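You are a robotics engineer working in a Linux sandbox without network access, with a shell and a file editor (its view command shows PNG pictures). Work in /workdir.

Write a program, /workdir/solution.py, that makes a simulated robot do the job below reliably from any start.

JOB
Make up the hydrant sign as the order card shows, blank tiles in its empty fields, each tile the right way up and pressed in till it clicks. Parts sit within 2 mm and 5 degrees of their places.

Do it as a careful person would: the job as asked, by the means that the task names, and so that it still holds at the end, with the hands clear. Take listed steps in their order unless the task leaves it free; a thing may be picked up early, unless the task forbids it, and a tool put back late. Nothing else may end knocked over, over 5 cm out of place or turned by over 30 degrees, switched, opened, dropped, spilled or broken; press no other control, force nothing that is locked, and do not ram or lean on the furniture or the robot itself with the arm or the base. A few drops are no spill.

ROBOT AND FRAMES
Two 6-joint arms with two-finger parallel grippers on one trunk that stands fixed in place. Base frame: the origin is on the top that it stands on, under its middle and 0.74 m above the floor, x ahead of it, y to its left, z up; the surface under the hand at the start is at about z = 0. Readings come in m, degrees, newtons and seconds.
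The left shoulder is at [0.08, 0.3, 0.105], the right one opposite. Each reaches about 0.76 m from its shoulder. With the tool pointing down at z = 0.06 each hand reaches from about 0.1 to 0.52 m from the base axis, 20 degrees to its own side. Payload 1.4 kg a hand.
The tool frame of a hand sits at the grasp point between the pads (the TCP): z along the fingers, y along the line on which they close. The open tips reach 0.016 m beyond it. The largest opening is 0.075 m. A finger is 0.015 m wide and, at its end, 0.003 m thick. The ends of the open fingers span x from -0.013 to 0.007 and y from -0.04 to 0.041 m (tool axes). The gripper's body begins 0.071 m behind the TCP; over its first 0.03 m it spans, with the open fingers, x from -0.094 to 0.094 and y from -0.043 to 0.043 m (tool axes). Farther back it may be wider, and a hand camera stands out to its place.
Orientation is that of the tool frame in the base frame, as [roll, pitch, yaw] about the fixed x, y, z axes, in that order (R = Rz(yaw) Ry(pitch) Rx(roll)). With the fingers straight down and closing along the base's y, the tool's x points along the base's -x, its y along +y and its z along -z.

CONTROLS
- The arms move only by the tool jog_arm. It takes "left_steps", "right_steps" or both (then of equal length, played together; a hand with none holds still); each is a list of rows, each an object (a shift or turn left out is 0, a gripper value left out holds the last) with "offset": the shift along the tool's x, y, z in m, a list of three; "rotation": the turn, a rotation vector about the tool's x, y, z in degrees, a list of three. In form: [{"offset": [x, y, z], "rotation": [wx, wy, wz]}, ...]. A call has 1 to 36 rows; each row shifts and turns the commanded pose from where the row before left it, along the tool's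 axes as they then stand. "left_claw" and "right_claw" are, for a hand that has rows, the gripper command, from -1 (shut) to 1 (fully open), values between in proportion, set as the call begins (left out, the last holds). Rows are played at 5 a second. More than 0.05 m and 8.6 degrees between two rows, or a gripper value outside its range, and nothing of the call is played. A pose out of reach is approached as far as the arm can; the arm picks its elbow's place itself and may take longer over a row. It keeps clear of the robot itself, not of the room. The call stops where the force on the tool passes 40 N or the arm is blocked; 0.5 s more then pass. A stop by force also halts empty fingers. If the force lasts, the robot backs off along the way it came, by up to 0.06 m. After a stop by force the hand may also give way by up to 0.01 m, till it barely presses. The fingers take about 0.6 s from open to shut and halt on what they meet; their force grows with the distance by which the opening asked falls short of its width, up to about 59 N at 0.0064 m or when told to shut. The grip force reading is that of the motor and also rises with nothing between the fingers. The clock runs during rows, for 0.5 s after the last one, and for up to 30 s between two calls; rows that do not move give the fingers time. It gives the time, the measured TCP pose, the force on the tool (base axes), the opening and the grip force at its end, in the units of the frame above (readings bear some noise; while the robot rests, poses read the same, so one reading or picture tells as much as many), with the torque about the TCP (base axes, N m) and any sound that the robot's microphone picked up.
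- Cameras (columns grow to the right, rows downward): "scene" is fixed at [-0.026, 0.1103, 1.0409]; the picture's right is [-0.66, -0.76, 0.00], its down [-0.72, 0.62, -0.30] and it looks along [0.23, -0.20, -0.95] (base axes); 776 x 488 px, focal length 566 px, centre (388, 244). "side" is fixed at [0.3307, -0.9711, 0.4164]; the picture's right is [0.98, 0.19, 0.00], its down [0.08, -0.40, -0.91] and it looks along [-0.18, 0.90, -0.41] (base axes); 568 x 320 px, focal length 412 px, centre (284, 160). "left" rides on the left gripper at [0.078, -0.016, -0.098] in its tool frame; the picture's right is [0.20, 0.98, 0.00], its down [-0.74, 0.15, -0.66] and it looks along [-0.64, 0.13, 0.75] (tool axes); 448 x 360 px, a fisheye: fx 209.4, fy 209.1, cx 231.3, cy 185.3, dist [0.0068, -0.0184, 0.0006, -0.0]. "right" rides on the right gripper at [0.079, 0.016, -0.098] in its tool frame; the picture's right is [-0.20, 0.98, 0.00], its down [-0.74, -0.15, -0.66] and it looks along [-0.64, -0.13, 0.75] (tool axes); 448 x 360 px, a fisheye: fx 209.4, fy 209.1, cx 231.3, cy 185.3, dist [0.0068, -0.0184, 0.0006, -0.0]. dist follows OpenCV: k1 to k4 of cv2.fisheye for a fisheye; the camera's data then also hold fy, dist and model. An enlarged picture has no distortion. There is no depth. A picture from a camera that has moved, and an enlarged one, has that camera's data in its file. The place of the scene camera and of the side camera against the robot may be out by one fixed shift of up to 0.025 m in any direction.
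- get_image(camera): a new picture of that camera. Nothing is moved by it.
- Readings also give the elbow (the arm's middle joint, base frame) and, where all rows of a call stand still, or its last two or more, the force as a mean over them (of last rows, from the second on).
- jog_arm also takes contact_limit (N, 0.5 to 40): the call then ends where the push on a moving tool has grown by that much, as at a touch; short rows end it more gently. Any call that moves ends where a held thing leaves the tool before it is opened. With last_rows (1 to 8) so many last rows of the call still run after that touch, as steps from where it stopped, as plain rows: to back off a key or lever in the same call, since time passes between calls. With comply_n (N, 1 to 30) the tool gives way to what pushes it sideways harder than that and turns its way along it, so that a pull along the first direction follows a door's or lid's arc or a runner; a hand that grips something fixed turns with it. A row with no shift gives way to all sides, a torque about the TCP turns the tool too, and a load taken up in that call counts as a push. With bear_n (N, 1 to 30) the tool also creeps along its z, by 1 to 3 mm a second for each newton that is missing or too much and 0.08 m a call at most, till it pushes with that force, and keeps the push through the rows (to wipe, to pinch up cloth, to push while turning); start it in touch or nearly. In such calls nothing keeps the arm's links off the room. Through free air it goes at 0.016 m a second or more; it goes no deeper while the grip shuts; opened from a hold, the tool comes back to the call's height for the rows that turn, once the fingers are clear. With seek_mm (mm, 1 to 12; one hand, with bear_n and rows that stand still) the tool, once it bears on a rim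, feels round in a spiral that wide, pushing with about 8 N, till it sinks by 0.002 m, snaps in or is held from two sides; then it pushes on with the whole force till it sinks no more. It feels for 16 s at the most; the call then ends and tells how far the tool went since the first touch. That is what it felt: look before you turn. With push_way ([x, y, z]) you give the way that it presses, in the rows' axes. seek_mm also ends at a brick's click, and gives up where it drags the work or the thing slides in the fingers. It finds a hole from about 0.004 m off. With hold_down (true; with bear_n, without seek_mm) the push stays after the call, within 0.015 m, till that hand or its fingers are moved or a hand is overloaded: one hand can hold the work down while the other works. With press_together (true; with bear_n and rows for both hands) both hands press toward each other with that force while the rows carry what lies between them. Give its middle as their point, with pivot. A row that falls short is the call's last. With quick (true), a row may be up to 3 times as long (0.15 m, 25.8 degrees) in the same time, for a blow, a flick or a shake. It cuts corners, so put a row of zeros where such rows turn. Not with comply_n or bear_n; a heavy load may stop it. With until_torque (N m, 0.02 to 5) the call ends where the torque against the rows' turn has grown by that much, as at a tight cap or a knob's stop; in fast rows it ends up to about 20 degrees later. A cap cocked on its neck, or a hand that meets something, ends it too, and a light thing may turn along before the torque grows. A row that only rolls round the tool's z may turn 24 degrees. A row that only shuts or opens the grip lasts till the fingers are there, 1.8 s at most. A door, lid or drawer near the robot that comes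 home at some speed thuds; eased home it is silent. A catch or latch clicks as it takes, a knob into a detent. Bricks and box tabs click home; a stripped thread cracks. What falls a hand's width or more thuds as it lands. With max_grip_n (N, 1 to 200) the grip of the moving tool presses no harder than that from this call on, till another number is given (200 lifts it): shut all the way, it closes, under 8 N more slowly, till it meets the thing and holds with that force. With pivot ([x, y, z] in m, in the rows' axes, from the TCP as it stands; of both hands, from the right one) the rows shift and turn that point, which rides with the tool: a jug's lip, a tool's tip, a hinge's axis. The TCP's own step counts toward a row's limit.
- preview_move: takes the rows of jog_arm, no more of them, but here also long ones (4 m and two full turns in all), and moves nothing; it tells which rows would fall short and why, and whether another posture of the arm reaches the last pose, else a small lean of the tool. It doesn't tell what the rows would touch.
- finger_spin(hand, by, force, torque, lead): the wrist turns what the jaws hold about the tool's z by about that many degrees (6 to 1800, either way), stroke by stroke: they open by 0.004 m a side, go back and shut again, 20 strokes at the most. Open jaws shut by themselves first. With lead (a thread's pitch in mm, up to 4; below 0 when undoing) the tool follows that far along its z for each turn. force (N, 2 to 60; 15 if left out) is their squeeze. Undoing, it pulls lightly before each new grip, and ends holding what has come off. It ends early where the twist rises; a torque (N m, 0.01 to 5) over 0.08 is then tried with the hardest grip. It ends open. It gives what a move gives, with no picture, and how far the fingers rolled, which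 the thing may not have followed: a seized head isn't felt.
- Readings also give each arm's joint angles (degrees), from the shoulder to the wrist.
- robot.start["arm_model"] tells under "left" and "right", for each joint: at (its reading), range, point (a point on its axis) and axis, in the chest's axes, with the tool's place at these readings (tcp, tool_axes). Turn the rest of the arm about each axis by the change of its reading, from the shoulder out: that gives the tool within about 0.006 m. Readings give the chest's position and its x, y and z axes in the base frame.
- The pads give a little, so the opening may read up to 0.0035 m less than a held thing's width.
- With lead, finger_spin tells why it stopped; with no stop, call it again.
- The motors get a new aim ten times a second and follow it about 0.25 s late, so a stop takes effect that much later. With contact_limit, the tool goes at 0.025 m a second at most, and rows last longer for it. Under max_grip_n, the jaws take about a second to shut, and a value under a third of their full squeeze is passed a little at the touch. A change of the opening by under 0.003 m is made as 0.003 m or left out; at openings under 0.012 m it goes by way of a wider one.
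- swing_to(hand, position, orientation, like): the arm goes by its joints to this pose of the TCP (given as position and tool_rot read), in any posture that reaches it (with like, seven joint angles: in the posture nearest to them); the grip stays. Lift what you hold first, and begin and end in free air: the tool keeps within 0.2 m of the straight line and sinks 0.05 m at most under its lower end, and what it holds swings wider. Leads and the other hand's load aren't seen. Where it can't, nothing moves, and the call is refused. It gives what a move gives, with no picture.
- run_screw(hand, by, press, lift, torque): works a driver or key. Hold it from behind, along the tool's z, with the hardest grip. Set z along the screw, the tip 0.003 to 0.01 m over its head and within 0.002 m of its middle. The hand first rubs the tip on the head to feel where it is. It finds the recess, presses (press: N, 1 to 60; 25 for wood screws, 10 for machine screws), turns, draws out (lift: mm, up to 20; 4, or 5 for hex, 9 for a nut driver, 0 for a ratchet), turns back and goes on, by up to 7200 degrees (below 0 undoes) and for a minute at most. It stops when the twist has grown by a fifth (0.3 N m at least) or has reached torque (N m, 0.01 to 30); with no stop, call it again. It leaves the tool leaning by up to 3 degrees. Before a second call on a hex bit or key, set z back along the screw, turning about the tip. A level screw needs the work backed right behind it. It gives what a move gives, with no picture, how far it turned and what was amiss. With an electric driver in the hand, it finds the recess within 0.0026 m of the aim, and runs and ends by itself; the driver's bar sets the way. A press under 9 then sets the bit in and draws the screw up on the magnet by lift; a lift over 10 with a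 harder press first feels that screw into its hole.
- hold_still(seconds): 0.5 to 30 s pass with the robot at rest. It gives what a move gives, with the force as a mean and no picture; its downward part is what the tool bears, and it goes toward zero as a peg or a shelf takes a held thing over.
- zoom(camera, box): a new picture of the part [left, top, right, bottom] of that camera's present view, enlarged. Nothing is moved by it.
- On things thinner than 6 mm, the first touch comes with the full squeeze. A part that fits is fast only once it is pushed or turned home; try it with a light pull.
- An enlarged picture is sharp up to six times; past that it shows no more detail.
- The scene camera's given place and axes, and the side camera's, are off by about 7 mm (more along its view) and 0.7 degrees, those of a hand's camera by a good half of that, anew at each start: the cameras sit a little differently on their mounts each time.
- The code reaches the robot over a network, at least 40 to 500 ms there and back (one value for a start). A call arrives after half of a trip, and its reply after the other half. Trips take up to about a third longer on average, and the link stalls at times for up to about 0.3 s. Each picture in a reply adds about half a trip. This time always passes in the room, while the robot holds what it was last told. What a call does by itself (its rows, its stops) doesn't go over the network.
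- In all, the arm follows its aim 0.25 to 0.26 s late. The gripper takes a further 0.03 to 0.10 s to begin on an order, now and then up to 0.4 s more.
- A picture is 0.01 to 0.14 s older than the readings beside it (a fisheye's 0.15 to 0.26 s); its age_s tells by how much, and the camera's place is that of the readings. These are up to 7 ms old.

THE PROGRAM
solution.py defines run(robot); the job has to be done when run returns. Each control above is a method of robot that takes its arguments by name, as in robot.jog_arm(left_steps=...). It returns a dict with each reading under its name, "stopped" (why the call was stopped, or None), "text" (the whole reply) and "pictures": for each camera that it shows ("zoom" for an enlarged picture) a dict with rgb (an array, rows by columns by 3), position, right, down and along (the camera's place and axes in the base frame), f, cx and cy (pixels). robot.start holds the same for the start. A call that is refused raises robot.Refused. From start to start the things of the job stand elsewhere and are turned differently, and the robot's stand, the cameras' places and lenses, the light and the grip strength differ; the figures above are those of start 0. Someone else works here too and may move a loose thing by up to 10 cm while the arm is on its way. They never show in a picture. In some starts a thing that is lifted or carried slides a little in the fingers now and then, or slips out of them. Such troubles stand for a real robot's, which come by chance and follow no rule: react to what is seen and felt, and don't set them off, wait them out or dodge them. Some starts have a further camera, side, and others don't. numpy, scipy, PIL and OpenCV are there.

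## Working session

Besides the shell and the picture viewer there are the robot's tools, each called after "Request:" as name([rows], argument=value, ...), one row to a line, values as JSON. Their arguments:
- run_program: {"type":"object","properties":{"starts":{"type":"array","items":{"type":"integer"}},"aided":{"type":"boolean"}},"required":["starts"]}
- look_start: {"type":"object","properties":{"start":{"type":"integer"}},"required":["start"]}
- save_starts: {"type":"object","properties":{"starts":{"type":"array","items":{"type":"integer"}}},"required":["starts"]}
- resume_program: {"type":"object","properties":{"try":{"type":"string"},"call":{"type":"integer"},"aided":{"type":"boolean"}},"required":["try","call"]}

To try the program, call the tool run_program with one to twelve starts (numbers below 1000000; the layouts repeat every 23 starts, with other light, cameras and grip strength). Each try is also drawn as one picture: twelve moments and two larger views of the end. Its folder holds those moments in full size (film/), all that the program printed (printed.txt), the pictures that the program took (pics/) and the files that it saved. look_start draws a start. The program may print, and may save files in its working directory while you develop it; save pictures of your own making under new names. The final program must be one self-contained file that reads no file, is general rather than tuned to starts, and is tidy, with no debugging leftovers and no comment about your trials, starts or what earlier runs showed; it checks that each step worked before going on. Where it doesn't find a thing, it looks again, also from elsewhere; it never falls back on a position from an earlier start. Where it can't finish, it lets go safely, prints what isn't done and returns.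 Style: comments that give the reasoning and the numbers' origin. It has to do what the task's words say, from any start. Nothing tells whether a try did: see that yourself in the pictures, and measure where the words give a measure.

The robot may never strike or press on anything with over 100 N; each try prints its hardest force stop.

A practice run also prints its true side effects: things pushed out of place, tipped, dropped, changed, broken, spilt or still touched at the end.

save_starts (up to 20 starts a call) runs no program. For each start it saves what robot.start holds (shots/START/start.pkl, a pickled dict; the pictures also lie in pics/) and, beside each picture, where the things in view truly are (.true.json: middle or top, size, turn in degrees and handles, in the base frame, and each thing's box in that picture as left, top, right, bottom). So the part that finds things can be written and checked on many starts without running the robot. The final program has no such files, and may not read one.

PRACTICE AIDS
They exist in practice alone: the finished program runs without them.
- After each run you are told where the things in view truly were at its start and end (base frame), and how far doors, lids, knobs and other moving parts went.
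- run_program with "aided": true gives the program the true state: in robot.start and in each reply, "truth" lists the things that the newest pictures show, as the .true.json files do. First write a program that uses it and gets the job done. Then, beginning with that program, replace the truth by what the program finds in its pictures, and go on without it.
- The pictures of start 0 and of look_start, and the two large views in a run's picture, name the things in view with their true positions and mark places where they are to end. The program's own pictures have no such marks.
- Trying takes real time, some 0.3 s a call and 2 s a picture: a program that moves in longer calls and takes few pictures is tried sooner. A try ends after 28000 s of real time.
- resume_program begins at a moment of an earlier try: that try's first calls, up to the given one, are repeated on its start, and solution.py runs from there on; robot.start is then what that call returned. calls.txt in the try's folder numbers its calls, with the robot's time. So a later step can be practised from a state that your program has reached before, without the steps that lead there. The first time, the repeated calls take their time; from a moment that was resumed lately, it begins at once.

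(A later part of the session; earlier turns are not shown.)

```bash
cd /workdir && ls . src dev runs && cat src/00_head.py src/10_geom.py src/20_vision.py
```

```text
.:
dev
pics
runs
shots
solution.py
src
start0
view

dev:
__pycache__
a1.py
a2.py
build.py
fit.py
hooks.py
kin.py
lib.py
m1.py
m2.py
mont.py
sol.py
t1.py
t2.py
x1.py

runs:
003_start0
004_start0
005_start1
005_start3
005_start9
006_start0
007_start0
008_start3
009_start1
009_start3

src:
00_head.py
10_geom.py
20_vision.py
30_arm.py
40_job.py
"""Make up a hydrant sign from loose tiles as its order card shows."""
import cv2
import numpy as np
from scipy.ndimage import binary_fill_holes, gaussian_filter1d
from scipy.optimize import least_squares, linear_sum_assignment
from scipy.spatial.transform import Rotation

# ---------------------------------------------------------------------------
# The parts. Sizes are measured in enlarged pictures of them.
# ---------------------------------------------------------------------------
SIGN = (250.0, 200.0)
WHITE = (214.0, 164.0)
SIGN_HEIGHT = 18.0
THICK = 9.0
PLAY = 0.5
PROUD = 5.0
WIDE, NARROW, NUMBER = (25.0, 38.0), (12.0, 38.0), (50.0, 24.0)
FIELDS = [(x, 56.0, WIDE) for x in (-86.4, -49.4, -22.0, 5.4)] + [(72.0, 60.0, NUMBER)] + [
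    (x + dx, y, size) for x, y in ((-53.8, -3.0), (53.8, -3.0), (0.0, -55.0))
    for dx, size in ((-34.6, WIDE), (-7.2, WIDE), (13.7, NARROW), (34.6, WIDE))]
TABLE = -SIGN_HEIGHT
CARD_SCALE = 1.224
CARD_BOARD = (-210.0, 210.0, -131.0, 171.0)
HOLDER = (292.0, 208.0)

# ---------------------------------------------------------------------------
# The hand
# ---------------------------------------------------------------------------
TIPS = 16.0
OPENING = 75.0
TIP_CORNERS = np.array([(7.0, side * 38.7, TIPS) for side in (-1, 1)])
STIFFNESS = np.array([80.0, 80.0, 80.0, 10.0, 10.0, 10.0])
STICTION = np.array([0.5, 0.9, 0.8, 0.6, 0.3, 0.5])
TRAVEL = 28.0


# ---------------------------------------------------------------------------
# Poses are 4 x 4 matrices, lengths in mm.
# ---------------------------------------------------------------------------
def pose(turn=np.eye(3), place=(0, 0, 0)):
    T = np.eye(4)
    T[:3, :3], T[:3, 3] = turn, place
    return T


def shift(x=0.0, y=0.0, z=0.0):
    return pose(place=(x, y, z))


def turn_by(vector):
    """The rotation matrix of a rotation vector in degrees."""
    return cv2.Rodrigues(np.radians(np.asarray(vector, float)))[0]


def turn_of(T):
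    """The rotation vector of a pose in degrees."""
    return Rotation.from_matrix(T[:3, :3]).as_rotvec(degrees=True)


def level(x, y, z, yaw=0.0):
    return pose(turn_by((0, 0, yaw)), (x, y, z))


def yaw_of(T):
    return np.degrees(np.arctan2(T[1, 0], T[0, 0]))


def tilt_of(T):
    return np.degrees(np.arccos(np.clip(T[2, 2], -1, 1)))


def twist(six):
    return pose(turn_by(six[3:]), six[:3])


def untwist(T):
    return np.r_[T[:3, 3], turn_of(T)]


def inverse(T):
    return pose(T[:3, :3].T, -T[:3, :3].T @ T[:3, 3])


def carry(T, points):
    return np.asarray(points, float) @ T[:3, :3].T + T[:3, 3]


def norm(vector):
    return float(np.linalg.norm(vector))


def box_corners(size, top=0.0, bottom=-THICK):
    """The corners of a tile; its frame lies in the middle of its printed face."""
    return np.array([(x * size[0] / 2, y * size[1] / 2, z) for z in (top, bottom)
                     for x, y in ((-1, 1), (1, 1), (1, -1), (-1, -1))])


HALF_TURN = level(0, 0, 0, 180)
POINT_DOWN = np.diag([1.0, -1.0, -1.0, 1.0])


# ---------------------------------------------------------------------------
# Pictures. A "view" is a thing's pose in the camera's frame.
# ---------------------------------------------------------------------------
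class Picture:
    def __init__(self, data):
        self.rgb = np.asarray(data["rgb"])
        self.height, self.width = self.rgb.shape[:2]
        axes = np.array([data["right"], data["down"], data["along"]], float).T
        self.camera = pose(Rotation.from_matrix(axes).as_matrix(), 1000 * np.asarray(data["position"]))
        self.focal = np.array([data["f"], data.get("fy", data["f"])])
        self.centre = np.array([data["cx"], data["cy"]]) - 0.5  # array indices count pixel middles
        self.fisheye = data["dist"] if data.get("model") == "fisheye" else None
        self.grey = self.rgb[..., 1].astype(np.float32)  # in green, the red border is dark

    def pixels(self, view, points):
        seen = carry(view, points)
        if self.fisheye is None:
            return seen[..., :2] / np.maximum(seen[..., 2:], 1.0) * self.focal + self.centre
        aside = np.maximum(np.hypot(seen[..., 0], seen[..., 1]), 1e-9)
        angle = np.arctan2(aside, seen[..., 2])
        bent = angle * np.polyval(np.r_[self.fisheye[::-1], 1], angle ** 2)
        return seen[..., :2] * (bent / aside)[..., None] * self.focal + self.centre

    def holds(self, pixels, margin=0):
        return ((pixels >= margin) & (pixels <= np.array([self.width, self.height]) - 1 - margin)).all(-1)

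    def box_round(self, view, points):
        """The zoom box that takes in these points."""
        pixels = self.pixels(view, points)
        corners = np.clip(np.r_[pixels.min(0), pixels.max(0)], 0, [self.width, self.height] * 2)
        return corners.astype(int).tolist()

    def on_plane(self, view, pixels):
        """Where the rays of an undistorted picture meet the plane z = 0 of a view."""
        rays = np.c_[(np.reshape(pixels, (-1, 2)) - self.centre) / self.focal, np.ones(len(pixels))] @ view[:3, :3]
        eye = inverse(view)[:3, 3]
        return eye - rays * eye[2] / np.minimum(rays[:, 2:], -1e-3)

    def flatten(self, view, size, scale, image=None):
        """The plane z = 0 of a view as seen from straight above, and the part that is in the picture."""
        x, y = ((np.arange(round(side * scale)) + 0.5) / scale - side / 2 for side in size)
        x, y = np.meshgrid(x, -y)
        pixels = self.pixels(view, np.dstack([x, y, 0 * x])).astype(np.float32)
        flat = cv2.remap(self.grey if image is None else image, pixels[..., 0], pixels[..., 1],
                         cv2.INTER_LINEAR, borderMode=cv2.BORDER_REPLICATE)
        return flat, self.holds(pixels)

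    def redness(self):
        red, green, blue = np.moveaxis(self.rgb.astype(np.float32), -1, 0)
        return (red - np.maximum(green, blue)) / (red + 20)

    def cover(self, bodies, grow=3):
        """A mask of what convex bodies, each (view, corners), hide."""
        mask = np.zeros(self.grey.shape, np.uint8)
        for view, corners in bodies:
            if carry(view, corners)[:, 2].min() > 5:
                cv2.fillConvexPoly(mask, cv2.convexHull(self.pixels(view, corners).round().astype(np.int32)), 1)
        return cv2.dilate(mask, np.ones((2 * grow + 1,) * 2, np.uint8))


def edge(start, end, bright, signed=1, step=2.0, gap=1.5):
    """Samples of a straight edge: place, direction, the way to its brighter side, whether that is known."""
    start, end = np.asarray(start, float), np.asarray(end, float)
    length = norm(end - start)
    along = (end - start) / length
    places = start + np.outer(np.linspace(gap, length - gap, max(2, int(length / step))), along)
    return np.c_[places, np.tile(np.r_[along, bright, signed], (len(places), 1))]


def outline(x, y, size, bright=1):
    """The edges of a flat rectangle that is brighter outside (1) or inside (-1)."""
    corners = box_corners(size)[:4] + (x, y, 0)
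    outward = np.array([(0, 1, 0), (1, 0, 0), (0, -1, 0), (-1, 0, 0)])
    return np.vstack([edge(corners[i], corners[(i + 1) % 4], bright * outward[i]) for i in range(4)])


def measure_edges(picture, view, edges, reach, hidden):
    """Look for each edge sample up to `reach` pixels to its sides: pixel, normal, steepness, in view."""
    places = edges[:, :3]
    pixels = picture.pixels(view, places)
    along = picture.pixels(view, places + 0.1 * edges[:, 3:6]) - pixels
    along /= np.linalg.norm(along, axis=1, keepdims=True) + 1e-12
    normal = along[:, ::-1] * (-1, 1)
    normal *= np.sign(((picture.pixels(view, places + 0.1 * edges[:, 6:9]) - pixels) * normal).sum(1))[:, None]
    offsets = np.arange(-reach - 2, reach + 2.1, 0.5)
    line = pixels[:, None] + offsets[:, None] * normal[:, None]
    profile = np.mean([cv2.remap(picture.grey, (line + k * along[:, None]).astype(np.float32), None,
                                 cv2.INTER_LINEAR, borderMode=cv2.BORDER_REPLICATE) for k in range(-2, 3)], axis=0)
    slope = 2 * gaussian_filter1d(profile, 1.6, axis=1, order=1, mode="nearest")
    slope = np.where(edges[:, 9:] > 0, slope, np.abs(slope))
    peaks = (slope[:, 4:-4] >= slope[:, 3:-5]) & (slope[:, 4:-4] >= slope[:, 5:-3])
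    nearness = 1 - 0.5 * (offsets[4:-4] / reach) ** 2
    best = (slope[:, 4:-4] * peaks * nearness).argmax(1)
    rows = np.arange(len(best))
    before, peak, after = (slope[rows, best + k] for k in (3, 4, 5))
    between = np.clip(0.25 * (before - after) / np.minimum(before - 2 * peak + after, -1e-6), -0.5, 0.5)
    visible = picture.holds(pixels, 3)
    if hidden is not None:
        column, row = pixels[visible].round().astype(int).T
        visible[visible] = hidden[row, column] == 0
    found = pixels + normal * (offsets[best + 4] + between)[:, None]
    return found, normal, peak * peaks[rows, best] * visible, visible


def fit_edges(picture, view, edges_from, reaches, doubt, hidden=None, faintest=4.0):
    """Move a view till the thing's edges lie on those of the picture.

    `edges_from` gives the edges that show from an eye's place, `doubt` how far the first guess may be
    out along and about the thing's axes. Returns the view and the share of the edges that agree.
    """
    guess, stiffness = view, 1 / np.square(doubt)
    for reach in reaches:
        edges = edges_from(inverse(view)[:3, 3])
        found, normal, steepness, visible = measure_edges(picture, view, edges, reach, hidden)
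        use = steepness > faintest
        if use.sum() < 12:
            return view, 0.0

        def misses(trial):
            return ((picture.pixels(trial, edges[use, :3]) - found[use]) * normal[use]).sum(1)

        for spread in np.array([3, 2, 1, 1]) * max(0.4, reach / 5):  # far misses count less and less
            miss = misses(view)
            slopes = np.array([misses(view @ twist(0.01 * unit)) - miss for unit in np.eye(6)]).T / 0.01
            weight = 1 / (1 + (miss / spread) ** 2)
            pull = slopes.T @ (weight * miss) + stiffness * untwist(inverse(guess) @ view)
            view = view @ twist(-np.linalg.solve(slopes.T * weight @ slopes + np.diag(stiffness), pull))
    return view, (np.abs(misses(view)) < 0.8).sum() / visible.sum()


# ---------------------------------------------------------------------------
# The sign
# ---------------------------------------------------------------------------
BAR, STEM = (0, 25.0, (201.8, 5.8)), (0, -3.9, (5.8, 52.0))
_T_EDGES = np.vstack([outline(*BAR), outline(*STEM)])
PRINT_EDGES = np.vstack([outline(0, 0, WHITE, -1),
                         _T_EDGES[(np.abs(_T_EDGES[:, 0]) > 5) | (np.abs(_T_EDGES[:, 1] - 22) > 2)]])
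RIMS = [outline(x, y, np.add(size, PLAY)) for x, y, size in FIELDS]


def sign_edges(filled=()):
    """The print's edges, and those rims of the empty recesses whose walls face away from the eye."""
    rims = np.vstack([PRINT_EDGES[:0]] + [rim for field, rim in enumerate(RIMS) if field not in filled])
    return lambda eye: np.vstack([PRINT_EDGES, rims[((eye - rims[:, :3]) * rims[:, 6:9]).sum(1) > 0]])


def draw_sign(scale, margin=0):
    """The empty sign on the table: its brightness and its redness."""
    half = np.array(SIGN) / 2 + margin
    drawing = np.full((round(2 * half[1] * scale), round(2 * half[0] * scale), 2), (0.45, 0), np.float32)
    patches = [((0, 0, SIGN), (0.25, 1)), ((0, 0, WHITE), (1, 0)), (BAR, (0.2, 0)), (STEM, (0.2, 0))]
    for (x, y, size), shade in patches + [(field, (0.55, 0)) for field in FIELDS]:
        (left, top), (right, bottom) = (np.round((half + (x, -y) + k * np.array(size)) * scale).astype(int)
                                        for k in (-0.5, 0.5))
        drawing[top:bottom, left:right] = shade
    return drawing


def framed_fields(picture):
    """The white fields inside whole red frames, as views that put the T's bar above the middle."""
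    red = cv2.morphologyEx((picture.redness() > 0.25).astype(np.uint8), cv2.MORPH_CLOSE, np.ones((3, 3)))
    contours, family = cv2.findContours(red, cv2.RETR_CCOMP, cv2.CHAIN_APPROX_NONE)
    lens = np.c_[np.r_[np.diag(picture.focal), [[0, 0]]], np.r_[picture.centre, 1]]
    views = []
    for index, contour in enumerate(contours):
        if family[0, index, 3] < 0 or cv2.contourArea(contour) < 1500:
            continue
        hull = cv2.convexHull(contour, clockwise=False)
        quad = cv2.approxPolyDP(hull, 0.03 * cv2.arcLength(hull, True), True)[:, 0].astype(float)
        if len(quad) != 4:
            continue
        fits = []
        for first in range(4):
            _, turn, place = cv2.solvePnP(box_corners(WHITE)[:4], np.roll(quad, first, 0), lens, None,
                                          flags=cv2.SOLVEPNP_SQPNP)
            fits.append(fit_edges(picture, pose(cv2.Rodrigues(turn)[0], place.ravel()), lambda eye: PRINT_EDGES,
                                  (5, 3, 2), np.full(6, 100.0)))
        view, agreement = max(fits, key=lambda fit: fit[1])
        if agreement > 0.8:
            views.append(view)
    return views


def search_sign(picture, guesses):
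    """The view of the empty sign, from guesses that may each be 60 mm out along the table."""
    scale, reach = 0.5, 60
    drawing = cv2.GaussianBlur(draw_sign(scale, reach), (0, 0), 0.7)
    image = np.dstack([picture.grey / np.percentile(picture.grey, 90), np.clip(2 * picture.redness(), 0, 1)])
    matches = []
    for view in guesses:
        flat, inside = picture.flatten(view, SIGN, scale, image.astype(np.float32))
        scores = cv2.matchTemplate(drawing, flat, cv2.TM_CCOEFF_NORMED, mask=inside.astype(np.uint8))
        _, score, _, (column, row) = cv2.minMaxLoc(np.nan_to_num(scores, posinf=0, neginf=0))
        matches.append((score, view @ shift(reach - column / scale, row / scale - reach)))
    matches.sort(key=lambda match: -match[0])
    return max((fit_edges(picture, view, sign_edges(), (10, 6, 6, 3, 2), np.full(6, 100.0))
                for _, view in matches[:4]), key=lambda fit: fit[1])


# ---------------------------------------------------------------------------
# The tiles
# ---------------------------------------------------------------------------
INK_SCALE = 2  # pixels a mm in the pictures of what is printed on a field or a tile


def tile_edges(size, on_table=True):
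    """A tile's outline from an eye's place, and the creases between its top and the sides that show.

    Only against the dark table is it known which side of the outline is the brighter one.
    """
    corners = box_corners(size)
    outward = np.array([(0, 1, 0), (1, 0, 0), (0, -1, 0), (-1, 0, 0)])

    def edges_from(eye):
        facing = [((eye - corners[i]) @ outward[i]) / norm(eye) for i in range(4)]
        edges = []
        for i, j in ((0, 1), (1, 2), (2, 3), (3, 0)):
            if facing[i] < 0:
                edges.append(edge(corners[i], corners[j], -outward[i], on_table, 1.0))
            elif facing[i] > 0.15:  # on a side seen more steeply, its two edges run together
                edges.append(edge(corners[i], corners[j], -outward[i], 0, 1.0))
                edges.append(edge(corners[i + 4], corners[j + 4], (0, 0, 1), on_table, 1.0))
            if facing[i] * facing[j] < 0 and max(facing[i], facing[j]) > 0.3:
                edges.append(edge(corners[j], corners[j + 4], -corners[j] / norm(corners[j]), on_table, 1.0))
        return np.vstack(edges)
    return edges_from


def read_ink(picture, view, size):
    """How dark a face is, from 0 (paper) to 1 (black), short of its rim."""
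    face, _ = picture.flatten(view, np.subtract(size, 3), INK_SCALE)
    return np.clip((0.8 - face / max(np.percentile(face, 80), 1)) / 0.45, 0, 1)


def ink_distance(wanted, seen):
    """From 0 (the same print) to 1 (nothing shared), whatever small shift lies between the two."""
    wanted, seen = (cv2.GaussianBlur(ink, (0, 0), 0.6 * INK_SCALE) for ink in (wanted, seen))
    room = 3 * INK_SCALE
    shared = cv2.matchTemplate(np.pad(wanted, room), seen, cv2.TM_CCORR).max()
    total = (wanted ** 2).sum() + (seen ** 2).sum()
    return float((total - 2 * shared) / (total + 2 * INK_SCALE ** 2))  # 2 mm2 of ink are only a speck


class Tile:
    def __init__(self, place, size, ink, agreement):
        self.place, self.size, self.ink, self.agreement = place, size, ink, agreement

    def turned(self):
        return Tile(self.place @ HALF_TURN, self.size, self.ink[::-1, ::-1].copy(), self.agreement)


def find_tiles(picture, world, middle, extent, doubt, hidden=None):
    """The tiles that lie flat within a rectangle of the table; `world` is the view of the sign."""
    scale = 0.5
    ground = level(*middle[:2], TABLE + THICK)
    flat, inside = picture.flatten(world @ ground, extent, 1)
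    if hidden is not None:
        inside &= picture.flatten(world @ ground, extent, 1, hidden)[0] == 0
    if inside.sum() < 3000:
        return []
    # Tiles are about 1.7 times as bright as the table; opening wipes out all that is as small as they.
    table = cv2.morphologyEx(cv2.medianBlur(flat.astype(np.uint8), 15), cv2.MORPH_CLOSE, np.ones((9, 9)))
    table = np.maximum(cv2.morphologyEx(table, cv2.MORPH_OPEN, np.ones((55, 55))), 0.8 * np.median(flat[inside]))
    bright = binary_fill_holes((flat > 1.33 * table) & inside).astype(np.float32)
    bright = cv2.resize(bright, None, fx=scale, fy=scale, interpolation=cv2.INTER_AREA)
    eye = inverse(world @ ground)[:3, 3]
    foot = eye[:2] * THICK / eye[2]  # the foot shows beside the top, on the eye's side
    shapes, scores = [], []
    for size in (WIDE, NARROW, NUMBER):
        for yaw in range(0, 180, 6):
            top = carry(level(0, 0, 0, yaw), box_corners(size)[:4])[:, :2]
            stencil = np.zeros((160, 160), np.uint8)
            hull = cv2.convexHull((np.r_[top, top + foot] * (2, -2) + 79.5).round().astype(np.int32))
            cv2.fillConvexPoly(stencil, hull, 1)
            ring = cv2.dilate(stencil, cv2.getStructuringElement(cv2.MORPH_ELLIPSE, (17, 17))) - stencil
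            kernel = cv2.resize(stencil / stencil.sum() - ring / ring.sum(), (40, 40), interpolation=cv2.INTER_AREA)
            shapes.append((size, yaw))
            scores.append(cv2.filter2D(bright, -1, 16 * kernel, borderType=cv2.BORDER_CONSTANT))
    shape, score = np.argmax(scores, axis=0), np.max(scores, axis=0)
    tiles = []
    while score.max() > 0.5:
        row, column = np.unravel_index(score.argmax(), score.shape)
        size, yaw = shapes[shape[row, column]]
        cv2.circle(score, (int(column), int(row)), round(15 * scale), 0, -1)
        guess = ground @ level(column / scale - extent[0] / 2, extent[1] / 2 - row / scale, 0, yaw)
        if not picture.holds(picture.pixels(world @ guess, box_corners(size)), 2).all():
            continue
        pixel = norm((world @ guess)[:3, 3]) / picture.focal[0]
        reaches = np.maximum(np.array([3.5, 2.0, 1.0, 0.5]) / pixel, 1.5)
        view, agreement = fit_edges(picture, world @ guess, tile_edges(size), reaches, doubt, hidden)
        place = inverse(world) @ view
        if agreement > 0.5 and all(norm(tile.place[:2, 3] - place[:2, 3]) > 12 for tile in tiles):
            tiles.append(Tile(place, size, read_ink(picture, view, size), agreement))
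    return tiles
```

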